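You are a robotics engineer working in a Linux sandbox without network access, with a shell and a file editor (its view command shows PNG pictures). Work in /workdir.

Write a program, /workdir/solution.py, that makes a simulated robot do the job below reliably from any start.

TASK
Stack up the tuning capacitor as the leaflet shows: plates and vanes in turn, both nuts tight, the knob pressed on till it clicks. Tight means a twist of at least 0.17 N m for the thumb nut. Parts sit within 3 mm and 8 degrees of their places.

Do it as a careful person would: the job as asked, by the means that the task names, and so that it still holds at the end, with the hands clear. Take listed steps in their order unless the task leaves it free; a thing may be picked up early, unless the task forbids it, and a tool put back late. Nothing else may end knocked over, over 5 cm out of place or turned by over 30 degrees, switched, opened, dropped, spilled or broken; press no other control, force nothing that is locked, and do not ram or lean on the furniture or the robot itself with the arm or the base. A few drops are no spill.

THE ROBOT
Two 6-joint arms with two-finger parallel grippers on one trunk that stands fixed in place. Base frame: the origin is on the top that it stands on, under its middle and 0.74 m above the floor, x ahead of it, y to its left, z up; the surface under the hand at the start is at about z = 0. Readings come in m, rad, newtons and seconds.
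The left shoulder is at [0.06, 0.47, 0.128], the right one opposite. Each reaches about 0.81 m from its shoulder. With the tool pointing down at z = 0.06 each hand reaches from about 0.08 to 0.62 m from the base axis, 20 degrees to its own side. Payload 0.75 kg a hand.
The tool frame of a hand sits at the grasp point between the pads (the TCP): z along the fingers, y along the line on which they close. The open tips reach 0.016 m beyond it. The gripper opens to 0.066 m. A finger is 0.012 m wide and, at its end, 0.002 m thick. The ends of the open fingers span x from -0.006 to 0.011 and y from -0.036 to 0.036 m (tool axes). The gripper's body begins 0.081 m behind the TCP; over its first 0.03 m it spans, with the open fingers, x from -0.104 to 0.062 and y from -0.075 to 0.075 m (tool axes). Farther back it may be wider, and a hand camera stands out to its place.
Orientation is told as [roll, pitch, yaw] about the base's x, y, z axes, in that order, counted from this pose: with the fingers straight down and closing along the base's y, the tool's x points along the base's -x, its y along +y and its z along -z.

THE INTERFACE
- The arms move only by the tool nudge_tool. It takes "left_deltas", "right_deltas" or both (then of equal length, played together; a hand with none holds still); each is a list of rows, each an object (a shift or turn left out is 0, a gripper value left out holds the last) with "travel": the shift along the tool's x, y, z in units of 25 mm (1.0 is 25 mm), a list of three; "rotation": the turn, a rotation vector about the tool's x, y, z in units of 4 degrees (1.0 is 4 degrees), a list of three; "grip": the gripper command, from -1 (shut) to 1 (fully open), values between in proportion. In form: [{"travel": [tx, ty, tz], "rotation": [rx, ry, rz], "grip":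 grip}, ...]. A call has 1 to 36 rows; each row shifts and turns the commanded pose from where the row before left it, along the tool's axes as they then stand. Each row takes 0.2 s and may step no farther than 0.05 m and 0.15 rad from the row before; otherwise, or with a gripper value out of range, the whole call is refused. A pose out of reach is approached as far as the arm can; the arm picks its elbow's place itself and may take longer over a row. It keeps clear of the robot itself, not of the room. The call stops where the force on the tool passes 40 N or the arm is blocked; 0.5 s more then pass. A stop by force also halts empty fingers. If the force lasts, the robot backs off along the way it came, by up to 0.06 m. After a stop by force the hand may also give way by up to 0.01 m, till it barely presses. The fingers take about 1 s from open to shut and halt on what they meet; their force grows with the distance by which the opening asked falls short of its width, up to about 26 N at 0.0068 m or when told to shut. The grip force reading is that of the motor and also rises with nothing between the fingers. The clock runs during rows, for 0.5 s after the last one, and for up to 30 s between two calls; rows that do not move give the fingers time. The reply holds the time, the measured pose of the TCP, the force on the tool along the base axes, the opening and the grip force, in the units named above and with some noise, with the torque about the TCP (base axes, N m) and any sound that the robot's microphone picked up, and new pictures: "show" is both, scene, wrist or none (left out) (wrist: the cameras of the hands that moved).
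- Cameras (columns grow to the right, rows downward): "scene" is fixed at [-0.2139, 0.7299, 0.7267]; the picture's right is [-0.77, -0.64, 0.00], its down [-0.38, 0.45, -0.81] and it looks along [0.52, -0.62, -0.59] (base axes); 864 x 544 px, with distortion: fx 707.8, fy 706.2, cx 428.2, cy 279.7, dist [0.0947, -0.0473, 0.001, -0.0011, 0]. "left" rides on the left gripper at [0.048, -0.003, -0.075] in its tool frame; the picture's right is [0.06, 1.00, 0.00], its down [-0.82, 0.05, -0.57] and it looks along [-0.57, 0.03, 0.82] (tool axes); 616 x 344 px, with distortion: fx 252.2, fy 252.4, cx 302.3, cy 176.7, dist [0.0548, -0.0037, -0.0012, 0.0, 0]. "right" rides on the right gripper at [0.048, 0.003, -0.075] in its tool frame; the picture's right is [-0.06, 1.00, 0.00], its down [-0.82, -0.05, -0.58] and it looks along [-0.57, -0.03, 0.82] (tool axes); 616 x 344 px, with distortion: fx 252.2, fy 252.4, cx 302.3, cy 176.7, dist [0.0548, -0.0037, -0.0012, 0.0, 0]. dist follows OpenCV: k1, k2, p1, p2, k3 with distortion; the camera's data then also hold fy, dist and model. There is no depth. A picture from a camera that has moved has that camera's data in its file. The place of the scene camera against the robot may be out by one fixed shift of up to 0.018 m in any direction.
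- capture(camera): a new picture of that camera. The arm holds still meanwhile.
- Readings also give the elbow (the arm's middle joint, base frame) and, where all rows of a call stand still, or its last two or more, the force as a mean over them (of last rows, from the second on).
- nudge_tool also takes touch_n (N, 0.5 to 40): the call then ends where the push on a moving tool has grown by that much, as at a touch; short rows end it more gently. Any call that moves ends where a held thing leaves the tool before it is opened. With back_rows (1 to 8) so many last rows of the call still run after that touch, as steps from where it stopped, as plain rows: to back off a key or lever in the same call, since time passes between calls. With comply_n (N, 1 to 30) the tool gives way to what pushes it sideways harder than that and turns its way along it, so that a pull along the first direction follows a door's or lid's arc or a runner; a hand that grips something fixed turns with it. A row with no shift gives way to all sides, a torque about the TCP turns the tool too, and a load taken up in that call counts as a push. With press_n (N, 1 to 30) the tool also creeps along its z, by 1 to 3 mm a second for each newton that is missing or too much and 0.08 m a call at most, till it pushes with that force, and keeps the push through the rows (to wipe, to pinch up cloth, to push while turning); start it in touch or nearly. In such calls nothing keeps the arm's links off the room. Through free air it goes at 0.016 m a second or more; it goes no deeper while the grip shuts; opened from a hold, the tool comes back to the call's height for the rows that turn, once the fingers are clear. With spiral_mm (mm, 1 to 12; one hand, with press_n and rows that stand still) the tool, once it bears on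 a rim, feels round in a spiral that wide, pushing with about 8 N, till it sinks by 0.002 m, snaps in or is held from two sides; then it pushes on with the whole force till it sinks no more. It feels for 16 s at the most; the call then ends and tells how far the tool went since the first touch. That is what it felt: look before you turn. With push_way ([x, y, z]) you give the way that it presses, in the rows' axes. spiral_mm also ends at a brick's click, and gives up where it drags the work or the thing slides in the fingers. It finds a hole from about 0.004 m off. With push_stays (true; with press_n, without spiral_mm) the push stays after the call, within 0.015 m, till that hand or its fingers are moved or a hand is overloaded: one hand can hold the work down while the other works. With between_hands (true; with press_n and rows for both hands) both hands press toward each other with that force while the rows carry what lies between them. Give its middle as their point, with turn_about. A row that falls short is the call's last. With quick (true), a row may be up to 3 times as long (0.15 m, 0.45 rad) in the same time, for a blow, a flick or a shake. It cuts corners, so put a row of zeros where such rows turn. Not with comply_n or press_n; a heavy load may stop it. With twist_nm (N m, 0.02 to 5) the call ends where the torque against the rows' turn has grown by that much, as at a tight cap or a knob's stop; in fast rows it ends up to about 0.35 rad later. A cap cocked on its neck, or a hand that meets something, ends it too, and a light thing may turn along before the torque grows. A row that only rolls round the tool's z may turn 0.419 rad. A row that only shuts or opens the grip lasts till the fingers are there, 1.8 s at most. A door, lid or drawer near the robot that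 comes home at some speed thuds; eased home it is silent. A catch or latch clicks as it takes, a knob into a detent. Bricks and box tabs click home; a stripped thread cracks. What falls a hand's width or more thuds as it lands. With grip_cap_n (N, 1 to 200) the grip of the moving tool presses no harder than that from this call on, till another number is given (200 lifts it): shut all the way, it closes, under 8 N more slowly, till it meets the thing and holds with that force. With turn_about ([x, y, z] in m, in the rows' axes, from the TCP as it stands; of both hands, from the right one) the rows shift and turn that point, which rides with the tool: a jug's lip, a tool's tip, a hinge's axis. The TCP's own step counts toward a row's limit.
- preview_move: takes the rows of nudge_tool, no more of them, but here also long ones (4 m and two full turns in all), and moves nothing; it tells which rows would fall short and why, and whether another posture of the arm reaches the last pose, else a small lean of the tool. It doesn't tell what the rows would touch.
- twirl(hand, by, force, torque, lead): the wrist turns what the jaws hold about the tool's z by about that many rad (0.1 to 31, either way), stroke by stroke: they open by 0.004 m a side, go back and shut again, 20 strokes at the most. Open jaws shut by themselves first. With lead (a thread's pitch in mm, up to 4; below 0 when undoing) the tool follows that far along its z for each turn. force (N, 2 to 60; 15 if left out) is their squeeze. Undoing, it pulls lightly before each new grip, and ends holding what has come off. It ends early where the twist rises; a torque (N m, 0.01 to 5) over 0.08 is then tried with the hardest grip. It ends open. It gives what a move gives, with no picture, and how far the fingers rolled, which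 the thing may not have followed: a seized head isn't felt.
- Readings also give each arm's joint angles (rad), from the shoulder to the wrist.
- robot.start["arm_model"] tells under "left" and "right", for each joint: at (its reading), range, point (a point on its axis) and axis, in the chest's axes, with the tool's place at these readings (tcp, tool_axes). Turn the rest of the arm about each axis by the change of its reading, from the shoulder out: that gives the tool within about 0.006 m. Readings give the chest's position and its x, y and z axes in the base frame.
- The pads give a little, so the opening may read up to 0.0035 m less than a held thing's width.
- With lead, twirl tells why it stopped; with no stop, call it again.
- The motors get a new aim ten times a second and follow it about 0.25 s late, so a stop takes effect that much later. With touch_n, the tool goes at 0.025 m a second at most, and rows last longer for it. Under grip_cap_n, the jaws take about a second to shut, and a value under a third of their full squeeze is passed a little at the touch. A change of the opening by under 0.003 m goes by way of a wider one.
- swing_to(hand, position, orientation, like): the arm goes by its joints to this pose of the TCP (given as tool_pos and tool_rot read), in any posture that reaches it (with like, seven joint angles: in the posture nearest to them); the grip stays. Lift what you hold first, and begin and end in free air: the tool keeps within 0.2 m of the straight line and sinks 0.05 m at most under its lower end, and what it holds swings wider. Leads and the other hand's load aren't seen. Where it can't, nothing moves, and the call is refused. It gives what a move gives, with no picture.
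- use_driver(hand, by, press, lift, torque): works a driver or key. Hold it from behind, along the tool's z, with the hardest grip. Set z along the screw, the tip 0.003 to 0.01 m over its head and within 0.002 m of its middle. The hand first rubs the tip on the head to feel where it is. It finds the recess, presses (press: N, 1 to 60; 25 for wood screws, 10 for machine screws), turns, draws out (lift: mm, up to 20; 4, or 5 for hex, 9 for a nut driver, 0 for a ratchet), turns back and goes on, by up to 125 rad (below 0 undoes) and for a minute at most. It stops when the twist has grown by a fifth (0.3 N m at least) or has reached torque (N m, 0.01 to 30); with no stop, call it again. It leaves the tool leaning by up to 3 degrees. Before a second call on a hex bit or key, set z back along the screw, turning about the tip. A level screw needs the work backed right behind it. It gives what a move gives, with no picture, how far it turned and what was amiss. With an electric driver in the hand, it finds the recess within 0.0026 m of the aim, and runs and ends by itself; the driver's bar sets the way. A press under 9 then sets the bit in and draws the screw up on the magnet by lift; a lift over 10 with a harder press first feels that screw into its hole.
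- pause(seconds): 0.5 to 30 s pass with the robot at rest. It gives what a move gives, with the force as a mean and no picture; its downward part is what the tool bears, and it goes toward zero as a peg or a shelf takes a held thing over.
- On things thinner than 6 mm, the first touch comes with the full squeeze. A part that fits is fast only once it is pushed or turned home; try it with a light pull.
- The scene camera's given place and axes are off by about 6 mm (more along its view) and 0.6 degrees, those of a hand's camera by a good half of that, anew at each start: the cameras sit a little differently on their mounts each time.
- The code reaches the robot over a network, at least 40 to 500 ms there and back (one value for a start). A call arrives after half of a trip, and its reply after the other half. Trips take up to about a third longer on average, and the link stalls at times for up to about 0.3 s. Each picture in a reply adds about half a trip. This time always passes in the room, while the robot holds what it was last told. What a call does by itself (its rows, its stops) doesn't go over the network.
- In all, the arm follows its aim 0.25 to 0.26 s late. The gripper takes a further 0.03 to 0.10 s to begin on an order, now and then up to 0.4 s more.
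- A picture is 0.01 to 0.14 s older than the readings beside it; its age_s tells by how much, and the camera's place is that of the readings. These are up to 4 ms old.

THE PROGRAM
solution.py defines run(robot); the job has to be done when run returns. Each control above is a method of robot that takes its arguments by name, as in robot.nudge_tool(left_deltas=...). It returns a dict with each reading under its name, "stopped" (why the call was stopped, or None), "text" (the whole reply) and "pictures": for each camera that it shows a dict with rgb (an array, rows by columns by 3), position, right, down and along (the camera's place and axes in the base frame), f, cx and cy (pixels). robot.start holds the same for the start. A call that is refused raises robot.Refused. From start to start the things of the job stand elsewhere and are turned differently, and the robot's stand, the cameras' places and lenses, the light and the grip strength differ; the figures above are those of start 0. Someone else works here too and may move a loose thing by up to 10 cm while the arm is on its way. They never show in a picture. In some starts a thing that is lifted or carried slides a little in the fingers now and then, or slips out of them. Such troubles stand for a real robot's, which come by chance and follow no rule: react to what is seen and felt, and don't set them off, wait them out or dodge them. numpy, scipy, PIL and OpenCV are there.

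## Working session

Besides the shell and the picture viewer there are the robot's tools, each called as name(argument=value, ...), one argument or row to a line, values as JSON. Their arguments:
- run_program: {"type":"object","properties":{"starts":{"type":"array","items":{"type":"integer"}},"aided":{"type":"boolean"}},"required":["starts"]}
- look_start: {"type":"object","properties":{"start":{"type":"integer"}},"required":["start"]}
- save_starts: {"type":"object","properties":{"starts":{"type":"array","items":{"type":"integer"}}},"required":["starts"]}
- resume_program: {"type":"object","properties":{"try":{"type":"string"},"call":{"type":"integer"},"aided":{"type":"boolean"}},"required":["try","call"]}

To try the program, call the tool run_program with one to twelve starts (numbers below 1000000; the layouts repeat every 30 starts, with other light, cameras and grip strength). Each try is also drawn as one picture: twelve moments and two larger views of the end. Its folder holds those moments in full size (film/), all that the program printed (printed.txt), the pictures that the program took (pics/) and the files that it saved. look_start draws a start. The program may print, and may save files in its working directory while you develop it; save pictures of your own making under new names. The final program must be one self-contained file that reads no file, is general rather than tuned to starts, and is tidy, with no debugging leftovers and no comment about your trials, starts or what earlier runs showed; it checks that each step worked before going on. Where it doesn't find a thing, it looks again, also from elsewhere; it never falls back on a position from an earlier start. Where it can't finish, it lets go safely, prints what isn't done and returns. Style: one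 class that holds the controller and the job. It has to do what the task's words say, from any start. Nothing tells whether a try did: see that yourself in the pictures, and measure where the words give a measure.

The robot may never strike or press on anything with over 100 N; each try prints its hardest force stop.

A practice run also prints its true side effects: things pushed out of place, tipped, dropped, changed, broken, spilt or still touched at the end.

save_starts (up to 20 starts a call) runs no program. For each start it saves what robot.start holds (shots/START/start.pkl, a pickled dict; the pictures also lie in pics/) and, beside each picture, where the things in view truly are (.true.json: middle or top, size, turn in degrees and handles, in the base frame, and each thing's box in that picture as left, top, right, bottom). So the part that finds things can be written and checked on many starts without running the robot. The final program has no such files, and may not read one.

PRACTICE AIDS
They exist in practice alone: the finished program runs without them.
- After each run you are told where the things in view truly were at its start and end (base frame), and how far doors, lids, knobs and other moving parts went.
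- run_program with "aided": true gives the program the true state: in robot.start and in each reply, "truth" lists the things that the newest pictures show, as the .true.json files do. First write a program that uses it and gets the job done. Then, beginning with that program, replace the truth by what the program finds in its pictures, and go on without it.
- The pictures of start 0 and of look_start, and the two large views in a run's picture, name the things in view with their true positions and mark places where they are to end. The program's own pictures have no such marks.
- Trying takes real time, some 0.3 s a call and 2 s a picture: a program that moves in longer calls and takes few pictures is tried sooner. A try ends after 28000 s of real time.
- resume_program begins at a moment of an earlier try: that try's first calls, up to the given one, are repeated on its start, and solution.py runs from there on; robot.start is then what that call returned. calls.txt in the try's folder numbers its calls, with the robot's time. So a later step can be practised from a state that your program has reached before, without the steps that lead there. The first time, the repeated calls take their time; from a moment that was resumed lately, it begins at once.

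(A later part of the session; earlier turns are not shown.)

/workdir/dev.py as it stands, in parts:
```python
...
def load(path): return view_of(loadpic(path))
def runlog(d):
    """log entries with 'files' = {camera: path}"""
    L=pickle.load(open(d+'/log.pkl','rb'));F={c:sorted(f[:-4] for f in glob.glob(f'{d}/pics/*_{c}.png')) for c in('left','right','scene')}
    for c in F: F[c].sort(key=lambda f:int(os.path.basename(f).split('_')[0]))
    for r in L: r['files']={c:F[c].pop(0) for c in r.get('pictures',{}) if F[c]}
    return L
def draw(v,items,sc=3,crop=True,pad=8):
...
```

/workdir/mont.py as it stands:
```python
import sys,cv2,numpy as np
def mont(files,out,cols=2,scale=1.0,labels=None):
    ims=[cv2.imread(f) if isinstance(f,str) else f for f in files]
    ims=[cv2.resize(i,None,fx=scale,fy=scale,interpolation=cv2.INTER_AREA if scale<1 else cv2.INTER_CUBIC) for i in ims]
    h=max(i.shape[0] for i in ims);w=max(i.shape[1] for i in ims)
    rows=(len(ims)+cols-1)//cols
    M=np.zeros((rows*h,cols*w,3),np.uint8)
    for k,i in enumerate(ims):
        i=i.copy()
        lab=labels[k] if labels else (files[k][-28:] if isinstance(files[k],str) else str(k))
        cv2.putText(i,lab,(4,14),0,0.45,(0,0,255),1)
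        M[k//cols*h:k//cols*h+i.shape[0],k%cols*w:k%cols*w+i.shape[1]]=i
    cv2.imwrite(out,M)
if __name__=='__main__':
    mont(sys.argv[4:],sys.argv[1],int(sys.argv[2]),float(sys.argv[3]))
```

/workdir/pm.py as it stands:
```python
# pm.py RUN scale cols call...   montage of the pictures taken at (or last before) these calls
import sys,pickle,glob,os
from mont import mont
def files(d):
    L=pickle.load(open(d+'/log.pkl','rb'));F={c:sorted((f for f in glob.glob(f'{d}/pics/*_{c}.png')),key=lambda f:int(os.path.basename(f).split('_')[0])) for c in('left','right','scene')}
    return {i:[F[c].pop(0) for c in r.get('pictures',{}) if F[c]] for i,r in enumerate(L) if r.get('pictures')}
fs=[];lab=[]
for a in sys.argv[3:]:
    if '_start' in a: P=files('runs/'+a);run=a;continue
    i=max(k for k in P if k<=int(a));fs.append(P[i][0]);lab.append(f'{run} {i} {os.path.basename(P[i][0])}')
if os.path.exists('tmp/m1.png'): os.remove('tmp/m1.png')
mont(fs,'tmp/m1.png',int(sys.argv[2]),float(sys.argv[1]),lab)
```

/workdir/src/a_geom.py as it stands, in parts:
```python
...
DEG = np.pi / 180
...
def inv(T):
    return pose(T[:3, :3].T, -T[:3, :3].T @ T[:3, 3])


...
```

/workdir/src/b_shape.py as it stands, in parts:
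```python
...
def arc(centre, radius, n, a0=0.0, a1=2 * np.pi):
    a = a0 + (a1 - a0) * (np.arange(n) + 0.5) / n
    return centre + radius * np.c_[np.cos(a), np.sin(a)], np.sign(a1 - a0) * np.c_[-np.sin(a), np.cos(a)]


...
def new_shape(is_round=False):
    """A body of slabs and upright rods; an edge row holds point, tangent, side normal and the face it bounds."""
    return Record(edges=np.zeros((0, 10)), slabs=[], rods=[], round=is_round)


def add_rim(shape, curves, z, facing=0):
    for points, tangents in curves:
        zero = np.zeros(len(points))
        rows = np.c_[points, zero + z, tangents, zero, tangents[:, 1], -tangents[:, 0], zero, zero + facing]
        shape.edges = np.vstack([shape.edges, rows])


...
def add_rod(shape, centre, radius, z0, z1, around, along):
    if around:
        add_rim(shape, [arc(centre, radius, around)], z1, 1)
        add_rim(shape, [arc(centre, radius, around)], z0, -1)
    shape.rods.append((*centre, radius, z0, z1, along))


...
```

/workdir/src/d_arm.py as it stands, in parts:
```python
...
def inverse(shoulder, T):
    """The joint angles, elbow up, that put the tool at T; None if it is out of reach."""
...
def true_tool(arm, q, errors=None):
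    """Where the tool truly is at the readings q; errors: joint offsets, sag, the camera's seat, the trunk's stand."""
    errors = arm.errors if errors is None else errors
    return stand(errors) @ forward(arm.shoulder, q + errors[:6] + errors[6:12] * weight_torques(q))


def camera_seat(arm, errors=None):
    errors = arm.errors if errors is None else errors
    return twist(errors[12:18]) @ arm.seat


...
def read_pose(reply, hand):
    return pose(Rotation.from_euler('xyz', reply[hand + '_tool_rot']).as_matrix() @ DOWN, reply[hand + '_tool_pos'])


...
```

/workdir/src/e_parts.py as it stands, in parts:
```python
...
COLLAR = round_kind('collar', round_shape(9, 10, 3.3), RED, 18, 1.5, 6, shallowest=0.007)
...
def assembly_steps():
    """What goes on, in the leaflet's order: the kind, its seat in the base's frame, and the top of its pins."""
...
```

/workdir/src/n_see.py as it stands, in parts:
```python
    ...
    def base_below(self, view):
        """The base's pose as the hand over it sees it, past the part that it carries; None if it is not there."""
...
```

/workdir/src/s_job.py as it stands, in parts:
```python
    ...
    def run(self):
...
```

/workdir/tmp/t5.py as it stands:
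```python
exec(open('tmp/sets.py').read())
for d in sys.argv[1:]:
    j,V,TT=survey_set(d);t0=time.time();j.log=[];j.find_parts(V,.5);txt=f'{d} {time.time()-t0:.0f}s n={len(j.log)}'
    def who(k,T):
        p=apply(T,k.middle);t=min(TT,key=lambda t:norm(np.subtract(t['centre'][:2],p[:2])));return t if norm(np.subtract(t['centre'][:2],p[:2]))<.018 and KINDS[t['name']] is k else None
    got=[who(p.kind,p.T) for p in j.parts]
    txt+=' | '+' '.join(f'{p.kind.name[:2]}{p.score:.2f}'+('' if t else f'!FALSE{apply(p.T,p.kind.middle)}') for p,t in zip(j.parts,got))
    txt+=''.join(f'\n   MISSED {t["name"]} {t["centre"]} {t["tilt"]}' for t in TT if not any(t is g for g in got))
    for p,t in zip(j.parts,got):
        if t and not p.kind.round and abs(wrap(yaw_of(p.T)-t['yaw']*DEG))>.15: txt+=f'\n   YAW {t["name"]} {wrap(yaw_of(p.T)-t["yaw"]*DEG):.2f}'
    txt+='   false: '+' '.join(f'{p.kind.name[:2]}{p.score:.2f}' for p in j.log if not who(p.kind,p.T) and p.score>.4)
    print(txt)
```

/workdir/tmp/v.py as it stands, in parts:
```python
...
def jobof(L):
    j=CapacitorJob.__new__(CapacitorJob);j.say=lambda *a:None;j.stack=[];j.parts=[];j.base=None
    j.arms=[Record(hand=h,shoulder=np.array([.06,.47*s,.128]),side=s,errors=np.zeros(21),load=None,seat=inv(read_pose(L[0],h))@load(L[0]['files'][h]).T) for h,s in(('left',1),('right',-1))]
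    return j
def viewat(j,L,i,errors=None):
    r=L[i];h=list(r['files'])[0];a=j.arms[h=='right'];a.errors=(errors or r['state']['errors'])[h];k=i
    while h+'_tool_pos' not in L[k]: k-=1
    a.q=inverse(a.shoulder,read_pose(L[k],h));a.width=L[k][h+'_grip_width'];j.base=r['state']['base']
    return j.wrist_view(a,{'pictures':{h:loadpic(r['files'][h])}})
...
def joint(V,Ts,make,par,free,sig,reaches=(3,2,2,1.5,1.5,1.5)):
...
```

View /workdir/tmp/m1.png

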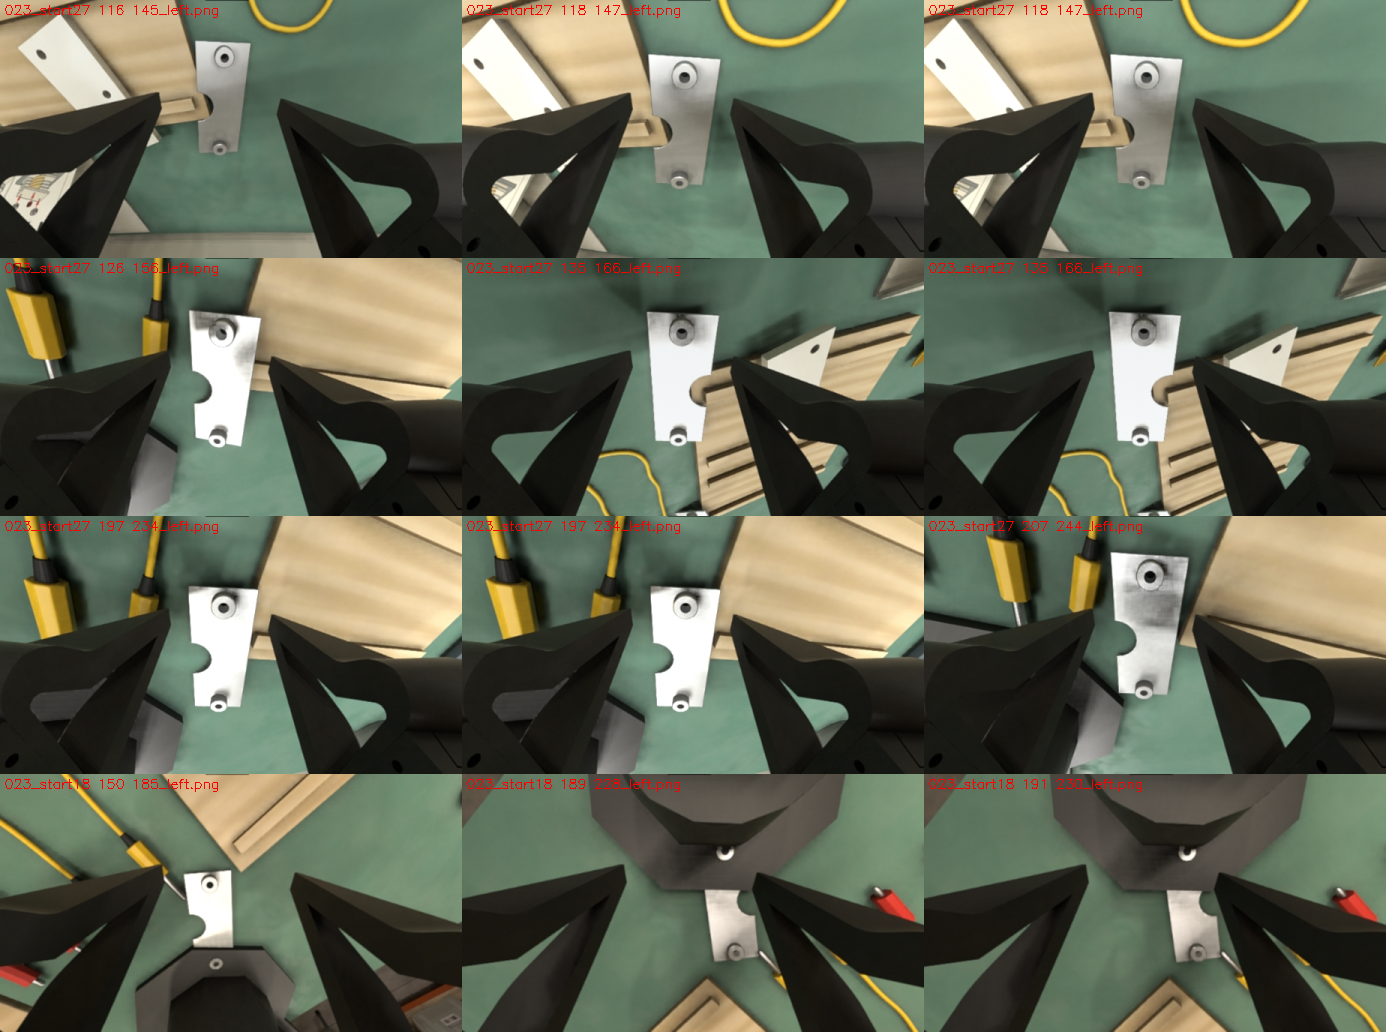

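```bash
cd /workdir && awk '$1>=187 && $1<=200' runs/023_start18/trace.txt | cut -c1-170; python3 - <<'E'
import pickle
L=pickle.load(open('runs/023_start18/log.pkl','rb'))
for i in (190,192,198,206): print(i,L[i]['text'][:700])
L=pickle.load(open('runs/023_start0/log.pkl','rb'))
print(L[294]['text'][:700])
E
awk '$1>=148 && $1<=151' runs/023_start18/trace.txt | cut -c1-170
```

```text
187 680s below (0.74 247 [-0.6 0.5 -0.2 2.0 0.8 -0.7])
187 680s SEAT vane 0.80 141 [-0.2 0.2 0.6 -27.7 32.8 -6.0] 0.0568 (0.79 0.79 0.80 0.41 0.39 0.37 0.28 0.26 0.23 0.20 0.18 0.0900 0.0600 0.0900 0.0900 0.0800 0.0800 0.0800
187 680s TRUTH ((notched [336.0 -15.0 53.0] -31.00 0) (brass v [335.0 -45.0 53.0] -31.00 0))
187 680s ===== 6 plate 0
187 680s grasp left 0 1.53 2.17 9.68
189 687s locate plate (0.62 268 [0.1585 0.4032 0.0073] 1.31)
189 687s grasp left 0 1.63 2.37 8.44
190 0s cannot follow
190 0s ===== 6 plate 1
190 0s grasp left 8 3.98 4.36 8.44
191 690s locate plate (0.62 265 [0.1586 0.4032 0.0078] 1.64)
191 690s locate plate (0.62 265 [0.1586 0.4032 0.0080] 1.84)
191 690s grasp left 8 3.97 4.32 8.62
192 0s cannot follow
192 0s ===== 6 plate 2
192 0s grasp left 4 4.25 5.23 8.62
193 694s locate plate (0.64 269 [0.1583 0.4033 0.0070] 0.93)
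193 694s locate plate (0.64 269 [0.1583 0.4033 0.0072] 1.11)
193 694s grasp left 4 4.22 5.22 8.62
194 0s cannot follow
194 0s ===== 6 plate 3
194 0s grasp left 13 2.70 7.00 1.33
195 701s locate plate (0.61 272 [0.1583 0.4033 0.0075] 1.44)
195 701s locate plate (0.61 272 [0.1583 0.4033 0.0075] 1.43)
195 701s grasp left 13 2.70 6.95 1.29
196 0s cannot follow
196 0s ===== 6 plate 4
196 0s grasp left 15 2.53 7.09 1.29
197 705s locate plate (0.61 273 [0.1587 0.4032 0.0075] 0.99)
197 705s locate plate (0.61 273 [0.1587 0.4032 0.0073] 0.93)
197 705s grasp left 15 2.53 7.06 1.21
198 0s cannot follow
198 0s ===== 6 plate 5
198 0s grasp left 19 2.70 7.18 1.21
199 712s locate plate (0.59 197 [0.1587 0.4027 0.0072] 1.37)
199 712s locate plate (0.59 197 [0.1587 0.4027 0.0076] 1.46)
199 712s grasp left 19 2.70 6.99 1.17
200 0s cannot follow
200 0s ===== 6 plate 6
200 0s grasp left 17 2.53 7.06 1.17
190 left hand would fall short: row 1, 2 (row 1: the arm would meet the robot's body; short by 0.044 m and 0.017 rad; no clear posture reaches the last pose from here)
192 left hand would fall short: row 1, 2 (row 1: the arm would meet the robot's body; short by 0.043 m and 0.017 rad; no clear posture reaches the last pose from here)
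198 left hand would fall short: row 1, 2 (row 1: the arm would meet the robot's body; short by 0.043 m and 0.017 rad; no clear posture reaches the last pose from here)
206 left hand would fall short: row 1, 2 (row 1: the arm would meet the robot's body; short by 0.044 m and 0.017 rad; no clear posture reaches the last pose from here)
right hand would fall short: row 1, 2 (row 1: the arm would meet the robot's body; short by 0.005 m and 0.017 rad; no clear posture reaches the last pose from here; it does with the tool turned by [-0.122, 0.227, 0.017] rad about the base axes)
148 546s ===== 4 plate 1
148 546s grasp left 1 0.35 1.06 13.27
150 555s locate plate (0.32 286 [0.1968 0.3779 0.0100] 14.05)
150 555s LOST plate [0.2013 0.3517 0.0064]
150 555s ===== 4 plate 2
```

```bash
cd /workdir && awk '$1>=216 && $1<=291' runs/023_start0/trace.txt | grep -v "locate\|grasp" | cut -c1-140; for s in 0 22 27; do awk '/=====/{k=$5} / lowered -0.002/{print k, $0}' runs/023_start$s/trace.txt | grep "^end\|^collar\|^knob" | cut -c1-140; done; grep -h " settle " runs/023_start*/trace.txt | awk '{print $4}' | sort -n | uniq -c | tr '\n' ';'; python3 pm.py 0.75 3 023_start0 229 230 244 023_start22 337 342 366
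```

```text
216 672s shut 0.0533 0.0540
217 674s load (0.88 158 [-1.7 0.1 -0.6 0.9 4.2 -8.3])
219 679s load (0.89 158 [-0.0 -0.0 0.2 1.4 4.8 0.7])
219 679s below (0.84 88 [0.4 -1.7 -0.2 -10.2 -0.2 -13.0])
229 703s settle 10 [0.3 1.6 -2.8 0.3 1.4 -2.3]
229 703s over [-0.3 -1.3 3.8 -0.3 -1.1 3.6]
230 706s load (0.86 138 [-0.2 -0.1 4.5 -6.3 147.1 5.1])
230 706s plunged [-0.6 -1.5 8.3 -1.6 -1.2 -5.6] 0.15 (-0.20 -1.80 8.60)
232 710s load (0.85 138 [0.1 -0.0 0.0 2.2 -6.3 -0.8])
232 710s below (0.88 59 [1.4 -1.4 -0.9 -7.3 -6.3 -14.3])
243 736s settle 11 [1.3 0.0 -0.3 1.4 0.3 -0.4]
243 736s over [-1.6 0.0 6.3 -1.6 -0.3 5.6]
244 739s load (0.75 138 [-0.1 -0.0 3.6 -10.3 122.7 2.0])
244 739s plunged [-0.5 -1.3 -3.9 -1.1 -1.4 -14.6] 0.12 (0.30 -1.10 0.90)
245 741s put down end plate [0.0995 0.1019 0.0176]
249 750s ===== 8 end plate 1
254 759s settle 2 [-0.6 -1.3 1.9]
256 763s shut 0.0533 0.0540
257 766s load (0.92 158 [0.3 -0.3 -0.6 3.5 0.5 6.5])
259 771s load (0.88 158 [0.0 0.0 0.0 2.1 -1.3 0.2])
259 771s below (0.82 103 [0.4 -1.5 0.0 -17.1 0.3 -13.0])
271 800s settle 12 [0.8 2.2 -3.2 0.7 1.5 -3.0]
271 800s over [-0.7 -2.0 3.4 -0.7 -1.3 3.0]
272 802s load (0.78 158 [-0.2 0.1 3.3 7.1 114.9 -3.3])
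272 802s plunged [-0.6 -1.6 -2.0 -1.1 -2.0 -12.1] 0.11 (-1.30 0.80 1.70)
274 806s load (0.85 157 [0.1 -0.1 0.0 -8.3 -2.6 1.4])
274 806s below (0.84 55 [2.4 -0.1 -1.3 3.4 -12.4 -25.1])
286 835s settle 12 [1.9 1.6 -1.9 1.8 1.3 -1.7]
286 835s over [-1.7 -1.6 4.7 -1.7 -1.3 4.3]
287 837s load (0.73 139 [-0.0 0.1 1.8 12.9 57.5 -3.1])
287 837s plunged [-1.0 -1.0 -7.1 -1.1 -1.0 -11.6] 0.0589 (-1.90 1.60 1.40)
288 839s lowered -0.0020 [-0.7 -0.4 3.0 -0.7 -0.1 3.0] (0.60 0.40 1.10)
291 844s below (0.68 272 [1.2 -0.8 -0.8 0.5 -9.2 -13.5])
291 844s SEAT end plate 0.75 152 [0.3 0.5 0.7 -12.1 -1.7 -4.1] -0.0894 (0.74 0.75 0.45 0.41 0.37 0.26 0.26 0.21 0.28)
291 844s TRUTH ((brass v [301.0 9.0 65.0] 168.00 0) (ceramic [312.0 -7.0 75.0] 169.00 1))
291 844s ===== 9 collar 0
end 288 839s lowered -0.0020 [-0.7 -0.4 3.0 -0.7 -0.1 3.0] (0.60 0.40 1.10)
collar 319 911s lowered -0.0020 [1.3 0.6 -1.7] (4.40 7.50 2.90)
knob 476 1304s lowered -0.0020 [0.9 1.1 3.3] (0.70 1.40 2.60)
end 225 631s lowered -0.0020 [-0.6032 -0.0489 -0.6972 -0.6037 0.1609 -0.4953] (3.40 -6.60 5.30)
collar 283 762s lowered -0.0020 [3.0 -0.1 -2.0] (0.80 0.40 4.20)
end 269 760s lowered -0.0020 [0.0705 0.9178 0.7631 0.0694 0.4851 0.6521] (-0.30 -1.10 8.30)
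collar 316 855s lowered -0.0020 [2.1 1.6 -1.1] (1.00 3.40 3.40)
knob 493 1282s lowered -0.0020 [0.4769 0.1747 -0.6641] (1.30 5.90 0.50)
     53 1;     53 2;     29 3;     21 4;      9 5;     14 6;      5 7;      2 8;      2 9;      3 10;      2 11;      3 12;
```

View /workdir/tmp/m1.png

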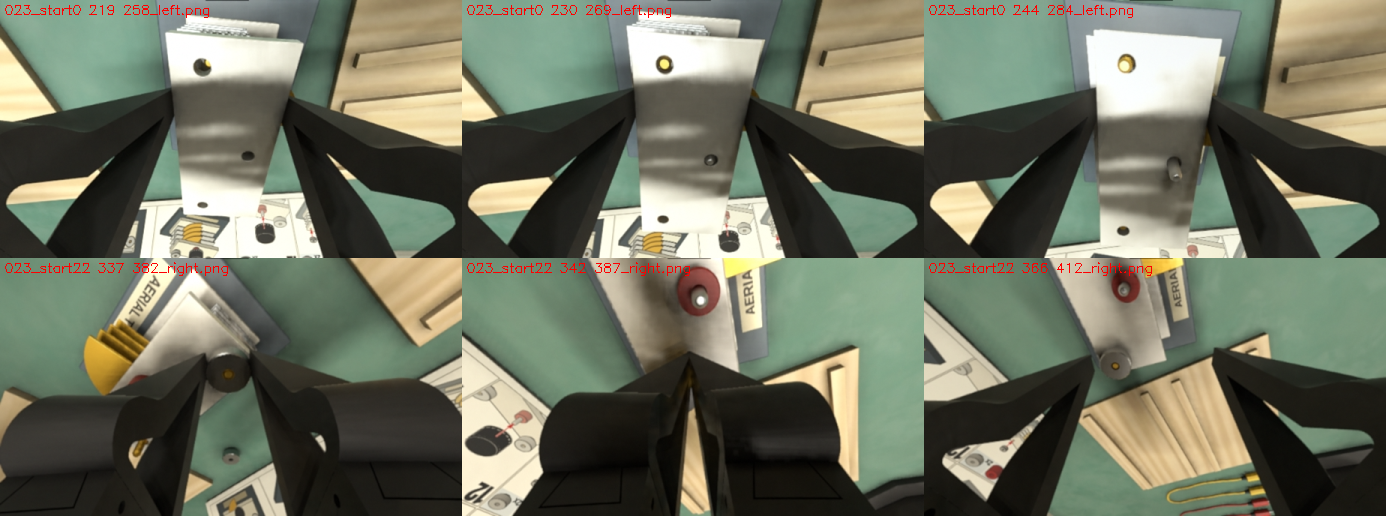

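```bash
cd /workdir && cat > tmp/t7.py <<'E'
exec(open('tmp/v.py').read())
L=pickle.load(open(f'runs/{sys.argv[1]}/log.pkl','rb'));h=sys.argv[2]
for i in range(int(sys.argv[3]),int(sys.argv[4])+1):
    r=L[i]
    if h+'_tool_pos' not in r: continue
    a=Record(shoulder=np.array([.06,.47*(1 if h=='left' else -1),.128]),errors=r['state']['errors'][h]);q=inverse(a.shoulder,read_pose(r,h));T=true_tool(a,q);B=inv(r['state']['base'])@T
    tr=[(t['centre'],t['yaw']) for t in r.get('truth') or [] if t['name']=='capacitor base']
    print(i,f"{r['t']:.1f}",r['call'][:5],{k:v for k,v in r['args'].items() if k in('press_n','twist_nm','spiral_mm')},(B[:3,3]*1e3).round(1),f'tilt {np.arccos(-T[2,2])/DEG:.1f} q5 {q[5]:.2f} w {r[h+"_grip_width"]*1e3:.1f}',r[h+'_force'],r[h+'_wrist_torque'],tr,(r['stopped'] or '')[:60])
E
python3 tmp/t7.py 023_start22 right 332 347;python3 tmp/t7.py 023_start27 right 366 390
```

```text
332 888.7 nudge {} [-50.3  15.3 102.7] tilt 0.4 q5 -2.74 w 33.6 [1.1, 0.5, -0.6] [0.05, -0.02, -0.06] [([0.29, -0.031, 0.051], -93.0)] 
333 894.3 nudge {'twist_nm': 0.16} [-49.8  14.4 101.8] tilt 0.3 q5 2.74 w 23.7 [1.6, 4.9, 0.9] [-0.03, 0.14, 0.12] [([0.29, -0.03, 0.051], -93.0)] 
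334 898.4 nudge {} [-48.7  15.1 101.9] tilt 0.1 q5 -2.74 w 33.5 [-1.9, -3.7, -2.2] [0.06, 0.0, -0.04] [([0.29, -0.03, 0.051], -93.0)] 
335 902.3 nudge {'twist_nm': 0.16} [-48.7  14.2 101.5] tilt 0.3 q5 2.74 w 23.6 [-1.6, -2.4, 0.1] [-0.07, 0.09, 0.1] [([0.29, -0.03, 0.051], -93.0)] 
336 906.3 nudge {} [-48.8  15.5 102.4] tilt 0.1 q5 -2.74 w 33.5 [-1.0, -0.9, -0.6] [0.03, 0.01, -0.07] [([0.29, -0.03, 0.051], -93.0)] 
337 911.6 nudge {'twist_nm': 0.16} [-48.7  13.4 101.6] tilt 0.6 q5 1.89 w 23.4 [-1.0, -0.6, 1.1] [0.03, -0.07, -0.26] [([0.29, -0.03, 0.051], -93.0)] stopped in row 14 (right hand): the torque grew by the amoun
338 913.0 nudge {} [-48.3  12.7 101.7] tilt 0.8 q5 1.88 w 30.3 [-2.7, -5.8, -2.2] [0.03, -0.08, -0.07] [([0.29, -0.03, 0.051], -93.0)] 
339 913.9 swing {} [-49.   12.6 102. ] tilt 0.8 q5 1.88 w 30.3 [1.7, 4.1, 0.0] [-0.01, -0.03, -0.02] [([0.29, -0.03, 0.051], -93.0)] 
340 919.9 nudge {} [-41.    9.  108.3] tilt 2.1 q5 -1.08 w 27.5 [-8.5, -17.5, 12.4] [-0.26, 0.13, -0.2] [([0.297, -0.014, 0.051], -96.0)] 
341 922.3 nudge {'press_n': 6} [-41.    9.  108.3] tilt 2.1 q5 -1.08 w 27.8 [-10.4, -19.9, 9.4] [-0.18, 0.08, -0.11] [([0.297, -0.014, 0.051], -96.0)] 
342 925.4 nudge {'twist_nm': 0.27, 'press_n': 6} [-51.2   9.8 100.2] tilt 0.3 q5 -0.10 w 0.2 [-1.2, -1.8, 11.7] [-0.17, -0.08, 0.1] [([0.297, -0.013, 0.051], -96.0)] 
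343 927.2 nudge {} [-55.8  -5.6 100.5] tilt 1.1 q5 -0.09 w 30.1 [-6.1, -0.9, 13.0] [-0.21, -0.09, -0.09] [([0.297, -0.013, 0.051], -96.0)] 
344 928.2 swing {} [-55.5  -6.  100.7] tilt 1.2 q5 -0.09 w 31.0 [1.7, 1.5, 3.4] [-0.01, -0.08, -0.08] [([0.297, -0.013, 0.051], -96.0)] 
345 931.1 nudge {} [-43.6   7.4 104.9] tilt 2.1 q5 -1.09 w 25.6 [-10.3, -18.1, 9.1] [0.04, -0.05, -0.16] [([0.299, -0.011, 0.051], -96.0)] 
346 933.4 nudge {'press_n': 6} [-43.6   7.3 105. ] tilt 2.1 q5 -1.09 w 25.6 [-9.9, -18.6, 6.8] [0.01, -0.06, -0.08] [([0.299, -0.011, 0.051], -96.0)] 
347 936.5 nudge {'twist_nm': 0.27, 'press_n': 6} [-54.2   7.7  97.4] tilt 0.5 q5 -0.11 w 0.0 [-0.5, 1.8, 9.6] [-0.17, -0.04, 0.12] [([0.299, -0.011, 0.051], -96.0)] 
366 980.4 nudge {} [-47.6  14.9 102.7] tilt 0.8 q5 -2.73 w 33.5 [1.1, 2.5, -1.1] [0.06, 0.01, -0.05] [([0.224, -0.03, 0.051], 1.0)] 
367 985.0 nudge {'twist_nm': 0.16} [-48.3  14.8 102.3] tilt 0.9 q5 2.74 w 23.6 [1.0, 3.9, 0.5] [-0.06, -0.15, 0.05] [([0.224, -0.03, 0.051], 1.0)] 
368 988.8 nudge {} [-46.7  15.  103.8] tilt 0.9 q5 -2.74 w 33.5 [-0.1, 2.3, -0.6] [0.02, 0.03, -0.06] [([0.224, -0.03, 0.051], 1.0)] 
369 994.9 nudge {'twist_nm': 0.16} [-49.   15.4 103.6] tilt 1.0 q5 2.62 w 23.7 [0.2, 0.4, 0.7] [-0.02, 0.04, -0.28] [([0.224, -0.03, 0.051], 1.0)] stopped in row 15 (right hand): the torque grew by the amoun
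370 996.1 nudge {} [-49.2  15.4 103.5] tilt 0.9 q5 2.60 w 30.8 [0.1, 0.8, 0.0] [-0.04, 0.02, -0.06] [([0.224, -0.03, 0.051], 1.0)] 
371 996.9 swing {} [-49.4  14.5 103.2] tilt 0.7 q5 2.60 w 30.8 [0.0, -1.9, -1.9] [0.06, -0.08, -0.02] [([0.224, -0.03, 0.051], 1.0)] 
372 1004.3 nudge {} [-49.2  15.3 101.9] tilt 0.3 q5 -1.49 w 30.8 [-0.2, -1.5, 1.3] [-0.05, 0.0, -0.07] [([0.224, -0.03, 0.051], 1.0)] 
373 1006.5 nudge {'press_n': 6} [-48.5  16.5  96.3] tilt 0.6 q5 -1.49 w 31.0 [-0.3, -3.4, 7.0] [-0.08, 0.05, 0.01] [([0.224, -0.03, 0.051], 1.0)] 
374 1010.5 nudge {'twist_nm': 0.27, 'press_n': 6} [-48.4  14.8  95.8] tilt 0.4 q5 -0.51 w 23.6 [0.3, -3.5, 8.3] [-0.27, 0.05, 0.16] [([0.224, -0.03, 0.051], 1.0)] 
375 1011.7 nudge {} [-45.9  15.5  96.2] tilt 0.7 q5 -0.50 w 30.4 [0.6, -1.5, 7.7] [-0.23, 0.06, 0.09] [([0.224, -0.03, 0.051], 1.0)] 
376 1012.5 swing {} [-46.   15.1  96.3] tilt 0.5 q5 -0.50 w 30.5 [-0.7, -2.0, -0.8] [0.06, -0.05, -0.04] [([0.224, -0.03, 0.051], 1.0)] 
377 1015.3 nudge {} [-49.4  14.5 101.4] tilt 0.4 q5 -1.49 w 30.3 [0.3, -1.7, -0.3] [-0.05, 0.03, -0.09] [([0.224, -0.03, 0.051], 1.0)] 
378 1017.5 nudge {'press_n': 6} [-48.9  16.3  96.1] tilt 0.8 q5 -1.49 w 30.7 [-1.1, -1.6, 6.1] [-0.12, 0.04, -0.06] [([0.224, -0.03, 0.051], 1.0)] 
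379 1021.4 nudge {'twist_nm': 0.27, 'press_n': 6} [-48.4  15.   95.8] tilt 0.5 q5 -0.51 w 23.9 [-0.7, -6.0, 7.0] [-0.11, -0.03, 0.28] [([0.224, -0.03, 0.051], 1.0)] 
380 1022.7 nudge {} [-46.7  15.9  95.6] tilt 0.8 q5 -0.50 w 30.7 [0.0, -3.2, 7.1] [-0.16, 0.08, 0.06] [([0.224, -0.03, 0.051], 1.0)] 
381 1023.5 swing {} [-46.8  15.8  95.8] tilt 0.8 q5 -0.50 w 30.7 [-0.2, -1.6, 0.2] [0.05, 0.02, -0.02] [([0.224, -0.03, 0.051], 1.0)] 
382 1026.2 nudge {} [-49.7  15.4 101.1] tilt 0.5 q5 -1.49 w 30.6 [0.3, -1.9, 0.6] [0.02, -0.04, 0.02] [([0.224, -0.03, 0.051], 1.0)] 
383 1028.4 nudge {'press_n': 6} [-49.4  16.8  95.5] tilt 0.6 q5 -1.49 w 31.1 [-0.9, -1.7, 7.8] [-0.16, -0.01, 0.01] [([0.224, -0.03, 0.051], 1.0)] 
384 1033.2 nudge {'twist_nm': 0.27, 'press_n': 6} [-49.4  17.8  95.9] tilt 0.9 q5 -0.51 w 23.4 [0.7, -2.3, 7.5] [-0.13, 0.01, 0.24] [([0.224, -0.03, 0.051], 1.0)] 
385 1034.4 nudge {} [-52.1  17.4  95.9] tilt 0.5 q5 -0.50 w 30.2 [-1.8, -1.9, 10.6] [-0.24, -0.12, -0.06] [([0.224, -0.03, 0.051], 1.0)] 
386 1035.2 swing {} [-52.4  17.4  96. ] tilt 0.5 q5 -0.50 w 30.5 [-0.9, -0.6, -0.4] [0.03, -0.02, -0.03] [([0.224, -0.03, 0.051], 1.0)] 
387 1038.0 nudge {} [-49.4  14.9 101.2] tilt 0.4 q5 -1.49 w 30.4 [0.0, -2.4, 1.0] [0.05, -0.03, -0.04] [([0.224, -0.03, 0.051], 1.0)] 
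388 1040.2 nudge {'press_n': 6} [-49.1  16.7  95.6] tilt 0.6 q5 -1.49 w 31.1 [-1.1, -1.2, 6.2] [-0.16, -0.02, -0.11] [([0.224, -0.03, 0.051], 1.0)] 
389 1041.6 nudge {'twist_nm': 0.27, 'press_n': 6} [-50.5  14.4  95.7] tilt 0.2 q5 -1.44 w 23.8 [-0.2, 1.2, 1.3] [0.09, -0.13, -0.19] [([0.224, -0.03, 0.051], 1.0)] stopped in row 4 (right hand): the torque grew by the amount
390 1042.8 nudge {} [-51.   14.2  96.1] tilt 0.1 q5 -1.45 w 35.9 [0.0, -0.6, 0.3] [-0.08, 0.01, -0.05] [([0.224, -0.03, 0.051], 1.0)] 
```

```bash
cd /workdir && cat tmp/sets.py; ls runs | tr '\n' ' '; free -m; cat /sys/fs/cgroup/memory.max 2>/dev/null; python3 - <<'E'
import resource,subprocess
subprocess.run('python3 tmp/t5.py 022_start5 | tail -3',shell=True)
print(resource.getrusage(resource.RUSAGE_CHILDREN).ru_maxrss/1024)
E
cat src/b_shape.py | sed -n '1,176p'
```

```text
exec(open('tmp/v.py').read())
KINDS={'notched plate':PLATE,'brass vane':VANE,'ceramic end plate':END_PLATE,'red collar':COLLAR,'thumb nut':NUT,'fluted black knob':KNOB}
def survey_set(d):
    """job, views (calibrated), truth"""
    L=runlog('runs/'+d);s=int(d.split('start')[1]);j=jobof(L);I=[i for i,r in enumerate(L) if r['tag']=='survey' and r['files']]
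    last=[r for r in L if r['tag']=='calib'][-1];k=[i for i,r in enumerate(L) if r is last][0];st=L[min(k+1,len(L)-1)]['state']
    V=[viewat(j,L,i,st['errors']) for i in I];j.base=st['base'];j.marks=[j.base];j.lost=[];j.map_table(V)
    T={(t['name'],tuple(t['centre'])):t for t in truth(s)+[t for r in L[:17] for t in r.get('truth',[])] if t['name'] in KINDS}
    return j,V,list(T.values())
SETS=['012_start9','012_start20','012_start22','012_start27','022_start0','022_start5','022_start10','022_start18']
003_start3 004_start1 005_start3 006_start12 006_start20 006_start22 007_start9 008_start29 009_start29 010_start29 011_start20 012_start20 012_start22 012_start27 012_start9 013_start9 014_start9 015_start9 016_start9 017_start9 018_start9 019_start9 020_start9 021_start9 022_start0 022_start10 022_start18 022_start5 023_start0 023_start18 023_start22 023_start27                total        used        free      shared  buff/cache   available
Mem:            3987         341        3595          13         273        3646
Swap:              0           0           0
022_start5 26s n=27 | en0.85 pl0.97 pl0.95 pl0.94 pl0.93 va1.00 va0.96 va0.95 va0.93 kn0.73 th0.88 th0.83 co0.94   false: 
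350.59375


# ---------------------------------------------------------------- edge models (built in mm, asked in m)

def line(a, b, n):
    a, b = np.array(a, float), np.array(b, float)
    return a + ((np.arange(n) + 0.5) / n)[:, None] * (b - a), np.tile(unit(b - a), (n, 1))


def arc(centre, radius, n, a0=0.0, a1=2 * np.pi):
    a = a0 + (a1 - a0) * (np.arange(n) + 0.5) / n
    return centre + radius * np.c_[np.cos(a), np.sin(a)], np.sign(a1 - a0) * np.c_[-np.sin(a), np.cos(a)]


def rectangle(x0, x1, y0, y1, n, m):
    return [line((x0, y0), (x1, y0), n), line((x1, y0), (x1, y1), m),
            line((x1, y1), (x0, y1), n), line((x0, y1), (x0, y0), m)]


def within(x0, x1, y0, y1):
    return lambda x, y: np.minimum(np.minimum(x - x0, x1 - x), np.minimum(y - y0, y1 - y))


def new_shape(is_round=False):
    """A body of slabs and upright rods; an edge row holds point, tangent, side normal and the face it bounds."""
    return Record(edges=np.zeros((0, 10)), slabs=[], rods=[], round=is_round)


def add_rim(shape, curves, z, facing=0):
    for points, tangents in curves:
        zero = np.zeros(len(points))
        rows = np.c_[points, zero + z, tangents, zero, tangents[:, 1], -tangents[:, 0], zero, zero + facing]
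        shape.edges = np.vstack([shape.edges, rows])


def add_line(shape, a, b, n):
    shape.edges = np.vstack([shape.edges, np.hstack([*line(a, b, n), np.zeros((n, 4))])])


def add_slab(shape, curves, z0, z1, inside):
    add_rim(shape, curves, z1, 1)
    add_rim(shape, curves, z0, -1)
    shape.slabs.append((z0, z1, inside))


def add_rod(shape, centre, radius, z0, z1, around, along):
    if around:
        add_rim(shape, [arc(centre, radius, around)], z1, 1)
        add_rim(shape, [arc(centre, radius, around)], z0, -1)
    shape.rods.append((*centre, radius, z0, z1, along))


def hides(shape, points, eye, margin=-0.05):
    """Which points the body covers from eye, when it is grown by margin (mm)."""
    p = points / MM
    d = eye / MM - p
    d[np.abs(d[:, 2]) < 1e-6, 2] = 1e-6
    hidden = np.zeros(len(p), bool)
    for z0, z1, inside in shape.slabs:
        for z in (z0 + 0.1, (z0 + z1) / 2, z1 - 0.1):
            t = (z - p[:, 2]) / d[:, 2]
            hidden |= (t > 0) & (t < 1) & (inside(p[:, 0] + t * d[:, 0], p[:, 1] + t * d[:, 1]) > -margin)
    for x, y, radius, z0, z1, _ in shape.rods:
        ta, tb = (z0 + 0.1 - p[:, 2]) / d[:, 2], (z1 - 0.1 - p[:, 2]) / d[:, 2]
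        low, high = np.maximum(np.minimum(ta, tb), 0), np.minimum(np.maximum(ta, tb), 1)
        o = p[:, :2] - (x, y)
        t = np.clip(-(o * d[:, :2]).sum(1) / ((d[:, :2] ** 2).sum(1) + 1e-9), low, high)
        hidden |= (high > low) & (np.hypot(*(o + t[:, None] * d[:, :2]).T) < radius + margin)
    return hidden


def outline(shape, eye):
    """Edge points, their tangents, and which of them can be seen from eye."""
    e = eye / MM
    to_eye = e - shape.edges[:, :3]
    facing = shape.edges[:, 9]
    seen = [((shape.edges[:, 6:9] * to_eye).sum(1) > 0) | (facing * to_eye[:, 2] > 0) | (facing == 0)]
    points, tangents = [shape.edges[:, :3]], [shape.edges[:, 3:6]]
    for x, y, radius, z0, z1, along in shape.rods:
        distance = max(np.hypot(e[0] - x, e[1] - y), 1e-6)
        for side in (-1, 1):
            a = np.arctan2(e[1] - y, e[0] - x) + side * np.arccos(min(1, radius / distance))
            foot = (x + radius * np.cos(a), y + radius * np.sin(a))
            p, t = line((*foot, z0), (*foot, z1), along)
            points.append(p)
            tangents.append(t)
            seen.append(np.full(along, distance > radius))
    points = np.vstack(points) * MM
    return points, np.vstack(tangents), np.concatenate(seen) & ~hides(shape, points, eye)


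POST_X, POST_Y, SHAFT_Y = 48.0, 13.75, -12.21


def base_shape():
    shape = new_shape()
    slab, ceramic = (-78.36, 78.36, -60.78, 60.28), (-61.84, 61.84, -34.12, 37.57)
    add_slab(shape, rectangle(*slab, 40, 30), 10.3, 16.1, within(*slab))
    add_slab(shape, rectangle(*ceramic, 40, 24), 16.1, 22.8, within(*ceramic))
    add_rim(shape, rectangle(-50.1, 50.1, -57.4, -41.1, 24, 6), 16.3)
    for side in (-1, 1):
        add_rod(shape, (side * POST_X, POST_Y), 2.82, 22.8, 90.2, 0, 20)
        add_rim(shape, [arc((side * POST_X, POST_Y), 2.82, 12)], 22.8, -1)
        add_rim(shape, [arc((side * POST_X, POST_Y), 2.1, 12)], 91.8)
    half = 3.93
    add_rod(shape, (0, SHAFT_Y), half, 22.8, 70, 0, 0)
    add_rod(shape, (0, SHAFT_Y), 2.89, 72, 100, 0, 12)
    add_rim(shape, rectangle(-half, half, SHAFT_Y - half, SHAFT_Y + half, 3, 3), 22.8, -1)
    for x in (-half, half):
        for y in (SHAFT_Y - half, SHAFT_Y + half):
            add_line(shape, (x, y, 26), (x, y, 66), 10)
    return shape


def plate_shape():
    """The notched plate; its origin lies midway between the feet of its two bosses."""
    shape = new_shape()
    front, back, radius, notch = -22.62, 21.72, 15.83, (0, -23.17)
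    a = np.arcsin((front - notch[1]) / radius)
    x = radius * np.cos(a)
    curves = [line((-58, front), (-x, front), 16), arc(notch, radius, 20, np.pi - a, a),
              line((x, front), (58, front), 16), *rectangle(-58, 58, front, back, 40, 16)[1:]]
    sheet = within(-58, 58, front, back)
    add_slab(shape, curves, 3.2, 4.3, lambda u, v: np.minimum(sheet(u, v), np.hypot(u, v - notch[1]) - radius))
    for side in (-1, 1):
        add_rod(shape, (side * POST_X, 0), 8, 4.3, 12, 24, 3)
        add_rim(shape, [arc((side * POST_X, 0), 3.34, 14)], 12)
    return shape


def vane_shape():
    shape = new_shape()
    curves = [arc((0, 0), 40, 50, -np.pi / 2, np.pi / 2), line((0, 40), (0, 11.9), 12), line((0, -11.9), (0, -40), 12)]
    add_slab(shape, curves, 8.6, 10, lambda u, v: np.minimum(u, 40 - np.hypot(u, v)))
    add_rod(shape, (0, 0), 11.9, 0, 12, 32, 3)
    add_rim(shape, rectangle(-4.39, 4.39, -4.39, 4.39, 4, 4), 12)
    return shape


def end_plate_shape():
    """The ceramic end plate; its origin lies midway under its two post holes."""
    shape = new_shape()
    body = (-60, 60, -40, 14)
    add_slab(shape, rectangle(*body, 40, 18), 0, 8, within(*body))
    for centre in ((-POST_X, 0), (POST_X, 0), (0, SHAFT_Y - POST_Y)):
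        add_rim(shape, [arc(centre, 3.65, 12)], 8)
        add_rim(shape, [arc(centre, 3.65, 12)], 0)
    return shape


def round_shape(radius, height, bore):
    shape = new_shape(True)
    add_rod(shape, (0, 0), radius, 0, height, 40, 4)
    for z in (0, height) if bore else ():
        add_rim(shape, [arc((0, 0), bore, 14)], z)
    return shape


def nut_shape():
    """The knurled disc of a thumb nut; its flank mirrors the mat, so its lower rim counts for less."""
    shape = new_shape(True)
    add_rod(shape, (0, 0), 12.05, 3, 13, 0, 3)
    add_rim(shape, [arc((0, 0), 12.05, 44)], 13, 1)
    add_rim(shape, [arc((0, 0), 12.05, 18)], 3, -1)
    add_rim(shape, [arc((0, 0), 3.33, 18)], 13)
    return shape


def finger_shape(width):
    """The sharp edges of both fingers, in the tool frame."""
    shape = new_shape()
    outer, inner = (7.95, 0.08, 17.5), (-2.24, -0.09, 17.05)
    for side in (-1, 1):
        for a, b, n in ((outer, inner, 10), (inner, (-21.26, 5.22, -35), 30), (outer, (16.09, 20.02, -25), 30)):
            add_line(shape, *((x, side * (y + width / 2 / MM), z) for x, y, z in (a, b)), n)
    return shape
```

```bash
cd /workdir && cat src/c_view.py
```

```text
# ---------------------------------------------------------------- pictures, and fitting edge models to them

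def view_of(picture):
    """A picture with its lens, its camera's pose T, and the mask of what is clear to see."""
    rgb = np.ascontiguousarray(picture['rgb'], np.uint8)
    u, _, vt = np.linalg.svd(np.array([picture['right'], picture['down'], picture['along']], float).T)
    clear = np.zeros(rgb.shape[:2], np.uint8)
    clear[4:-3, 3:-3] = 1
    return Record(rgb=rgb, image=rgb.astype(np.float32), clear=clear, responses=None,
                  f=np.array([picture['f'], picture.get('fy', picture['f'])], float),
                  c=np.array([picture['cx'], picture['cy']], float),
                  k=np.array(picture.get('dist', np.zeros(5)), float), T=pose(u @ vt, picture['position']))


def project(view, points):
    """Pixels of points that are given in the camera's frame."""
    z = np.maximum(points[..., 2], 1e-3)
    x, y = points[..., 0] / z, points[..., 1] / z
    r = np.minimum(x * x + y * y, 2.5)
    k1, k2, p1, p2, k3 = view.k
    g = 1 + r * (k1 + r * (k2 + r * k3))
    return np.stack([x * g + 2 * p1 * x * y + p2 * (r + 2 * x * x),
                     y * g + p1 * (r + 2 * y * y) + 2 * p2 * x * y], -1) * view.f + view.c


def ray(view, pixel):
    lens = np.array([[view.f[0], 0, view.c[0]], [0, view.f[1], view.c[1]], [0, 0, 1]])
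    return np.r_[cv2.undistortPoints(np.array(pixel, float).reshape(1, 1, 2), lens, view.k).ravel(), 1]


def shows(view, pixels):
    h, w = view.clear.shape
    p = np.clip(np.rint(pixels), 0, (w - 1, h - 1)).astype(int)
    return view.clear[p[..., 1], p[..., 0]] > 0


def contrast(difference):
    """Size of a colour difference, with hue counting for more than brightness."""
    grey = (difference[..., 0] + difference[..., 1] + difference[..., 2]) / 3
    hue = sum((difference[..., i] - grey) ** 2 for i in range(3))
    return np.sqrt(grey ** 2 + 2 * hue)


def seen_edges(view, shape, T, covers=()):
    """The edge points of shape at T (camera frame) that nothing hides, with their pixels and normals."""
    points, tangents, seen = outline(shape, inv(T)[:3, 3])
    placed = apply(T, points)
    for other, where in covers:
        back = inv(where)
        seen &= ~hides(other, apply(back, placed), back[:3, 3], 0.6)
    pixels, tangents = project(view, placed), tangents @ T[:3, :3].T
    end_on = np.abs((tangents * placed).sum(1)) > 0.95 * np.linalg.norm(placed, axis=1)
    seen &= shows(view, pixels) & (placed[:, 2] > 0.02) & ~end_on
    along = project(view, placed + tangents * 1e-4) - pixels
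    along /= np.linalg.norm(along, axis=1)[:, None] + 1e-9
    return points[seen], pixels[seen], np.c_[along[seen, 1], -along[seen, 0]]


def find_edges(view, pixels, normals, reach, spread):
    """Distance along each normal to the likeliest edge, and that edge's contrast (0: none)."""
    s = np.arange(-reach - 1, reach + 1.01, 0.5)
    middle = pixels[:, None] + normals[:, None] * s[None, :, None]
    profiles = []
    for side in (-1, 0, 1):
        grid = (middle + side * (normals[:, ::-1] * (1, -1))[:, None]).astype(np.float32)
        profiles.append(cv2.remap(view.image, grid[..., 0], grid[..., 1], cv2.INTER_CUBIC,
                                  borderMode=cv2.BORDER_REPLICATE))
    mean = sum(profiles) / 3
    across = contrast(mean[:, 2:] - mean[:, :-2])
    sideways = contrast(profiles[2] - profiles[0])[:, 2:-2] / 2
    a, b, c = across[:, :-2], across[:, 1:-1], across[:, 2:]
    s = s[2:-2]
    merit = ((b >= a) & (b > c) & (b > 3) & (sideways < 0.6 * b)) * np.sqrt(b) * np.exp(-0.5 * (s / spread) ** 2)
    i = merit.argmax(1)
    k = np.arange(len(pixels))
    a, b, c = a[k, i], b[k, i], c[k, i]
    offset = s[i] + np.clip(0.25 * (a - c) / np.minimum(a - 2 * b + c, -1e-6), -0.3, 0.3)
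    return offset, b * (merit[k, i] > 0)


NUDGES = np.array([twist(d) for d in np.eye(6) * 1e-5])


def fit_shape(view, shape, T, sigma, reaches=(4, 3, 2, 2, 1.5), covers=(), prior=None):
    """Fits the pose T (camera frame); sigma tells how far it may stray from prior, in the body's axes.

    Gives the pose, the share of its edges that were found, their number, and what they tell of the pose.
    For a round body all directions count alike, so that one straight edge does not pass for it.
    """
    prior = T if prior is None else prior
    stiffness = np.diag(1 / np.asarray(sigma, float) ** 2)
    information = np.zeros((6, 6))
    for reach in reaches:
        points, pixels, normals = seen_edges(view, shape, T, covers)
        if len(points) < 8:
            break
        offset, strength = find_edges(view, pixels, normals, np.ceil(reach), 0.6 * reach)
        steps = project(view, np.array([apply(T @ nudge, points) for nudge in NUDGES]))
        J = ((steps - pixels) * normals).sum(2).T / 1e-5
        stray = twist_of(inv(prior) @ T)
        x = np.zeros(6)
        for scale in (0.6 * reach, 0.35 * reach, 0.25 * reach):
            w = np.minimum(strength / 15, 1) / (1 + ((offset - J @ x) / scale) ** 2) ** 2 / (0.4 + scale) ** 2
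            information = J.T @ (w[:, None] * J)
            x = np.linalg.solve(information + stiffness, J.T @ (w * offset) - stiffness @ stray)
        T = T @ twist(x)
    points, pixels, normals = seen_edges(view, shape, T, covers)
    if len(points) < 8:
        return Record(T=T, score=0.0, count=0, information=np.zeros((6, 6)))
    offset, strength = find_edges(view, pixels, normals, 2, 1)
    alike = (np.abs(normals @ normals.T) > 0.92).sum(1) if shape.round else np.ones(len(points))
    score = np.average(np.minimum(strength / 8, 1) * np.exp(-0.5 * (offset / 0.7) ** 2), weights=1 / np.maximum(alike, 4))
    return Record(T=T, score=float(score), count=len(points), information=information)


def edge_responses(view):
    """For eight directions: how well each pixel lies on an edge with that normal."""
    if view.responses is None:
        smooth = cv2.GaussianBlur(view.image, (0, 0), 0.8)
        gx, gy = (cv2.Sobel(smooth, cv2.CV_32F, *d, scale=1 / 8) for d in ((1, 0), (0, 1)))
        strengths = [contrast(gx * np.float32(np.cos(a)) + gy * np.float32(np.sin(a)))
                     for a in np.arange(8) * np.pi / 8]
        peak = np.max(strengths, 0)
        crest = peak / (cv2.dilate(peak, np.ones((3, 3))) + 1e-3)
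        weight = peak ** 2 / (peak ** 2 + 25) * crest ** 2
        maps = [cv2.GaussianBlur(weight * (s / (peak + 1e-3)) ** 8, (0, 0), 1.2) for s in strengths]
        maps = np.array([np.minimum(2 * m, 1) for m in maps])
        view.responses = np.where(view.clear > 0, maps - 0.5 * maps.mean(0), 0.15).astype(np.float32)
    return view.responses


def search(view, shape, guesses, span, keep=4, covers=()):
    """Slides each guessed pose up to span pixels over the picture; gives the best ones, moved there."""
    span = int(np.ceil(span))
    padded = np.pad(edge_responses(view), ((0, 0), (span, span), (span, span)), constant_values=0.15)
    windows = np.lib.stride_tricks.sliding_window_view(padded, (2 * span + 1, 2 * span + 1), (1, 2))
    found = []
    for T in guesses:
        points, pixels, normals = seen_edges(view, shape, T, covers)
        if len(points) < 12:
            continue
        thin = slice(None, None, 1 + len(points) // 200)
        p = np.rint(pixels[thin]).astype(int)
        bins = np.rint(np.arctan2(normals[thin, 1], normals[thin, 0]) / np.pi * 8).astype(int) % 8
        scores = windows[bins, p[:, 1], p[:, 0]].mean(0)
        row, column = np.unravel_index(scores.argmax(), scores.shape)
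        middle = apply(T, points).mean(0)
        moved = ray(view, project(view, middle) + (column - span, row - span))
        found.append((scores[row, column], pose(align(unit(middle), unit(moved))) @ T))
    found.sort(key=lambda item: -item[0])
    return [T for _, T in found[:keep]]
```

```bash
cd /workdir && cat > tmp/t8.py <<'E'
exec(open('tmp/v.py').read())
steps=assembly_steps();ims=[]
def mk(p):
    s=new_shape(True);add_rod(s,(0,0),p['r'],p['z0'],p['h'],40,4);add_rim(s,[arc((0,0),p['b'],14)],p['h']);return s
for name,k,items,par in (('collar',9,[(27,319),(22,286),(22,287),(22,288),(0,322)],dict(r=9,z0=0,h=10,b=3.3)),('knob',12,[(27,496),(0,481),(0,483),(0,484)],dict(r=18.7,z0=0,h=20,b=.1))):
  V=[];Ts=[]
  for s,i in items:
    L=runlog(f'runs/023_start{s}');j=jobof(L)
    if not L[i]['files']: print('nopic',s,i);continue
    v=viewat(j,L,i);j.stack=steps[:k];b=j.base_below(v)
    if b is None: print('nobase',s,i);continue
    V.append(v);Ts.append(inv(v.T)@b@steps[k].seat)
  p,T2=joint(V,Ts,mk,par,['r','z0','h','b'][:4 if k==9 else 3],[.0004,.0004,.0001,.01,.01,.001])
  ims+=[draw(v,[(mk(p),T)],sc=5) for v,T in zip(V,T2)]
# held on the shaft
for s,i in [(27,296),(27,315),(22,244),(22,282),(0,318)]:
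    L=runlog(f'runs/023_start{s}');j=jobof(L);v=viewat(j,L,i);T=L[i+1]['state']['load'][v.arm.hand][1];print(s,i,T[:3,3]*1e3)
    ims.append(draw(v,[(COLLAR.shape,inv(camera_seat(v.arm))@T)],sc=5))
mont(ims,'tmp/m1.png',5)
E
rm -f tmp/m1.png; python3 tmp/t8.py
```

```text
r=8.85(0.03) z0=2.08(0.30) h=10.43(0.27) b=3.12(0.07) mad 0.15
r=18.57(0.06) z0=1.96(0.35) h=20.62(0.27) mad 0.316
27 296 [-0.1827 -0.176  20.5996]
27 315 [-0.2998 -0.1766 20.7056]
22 244 [-0.5342 -0.0752 22.471 ]
22 282 [-0.4828 -0.0175 22.324 ]
0 318 [-1.8695  0.1645 20.7863]
```

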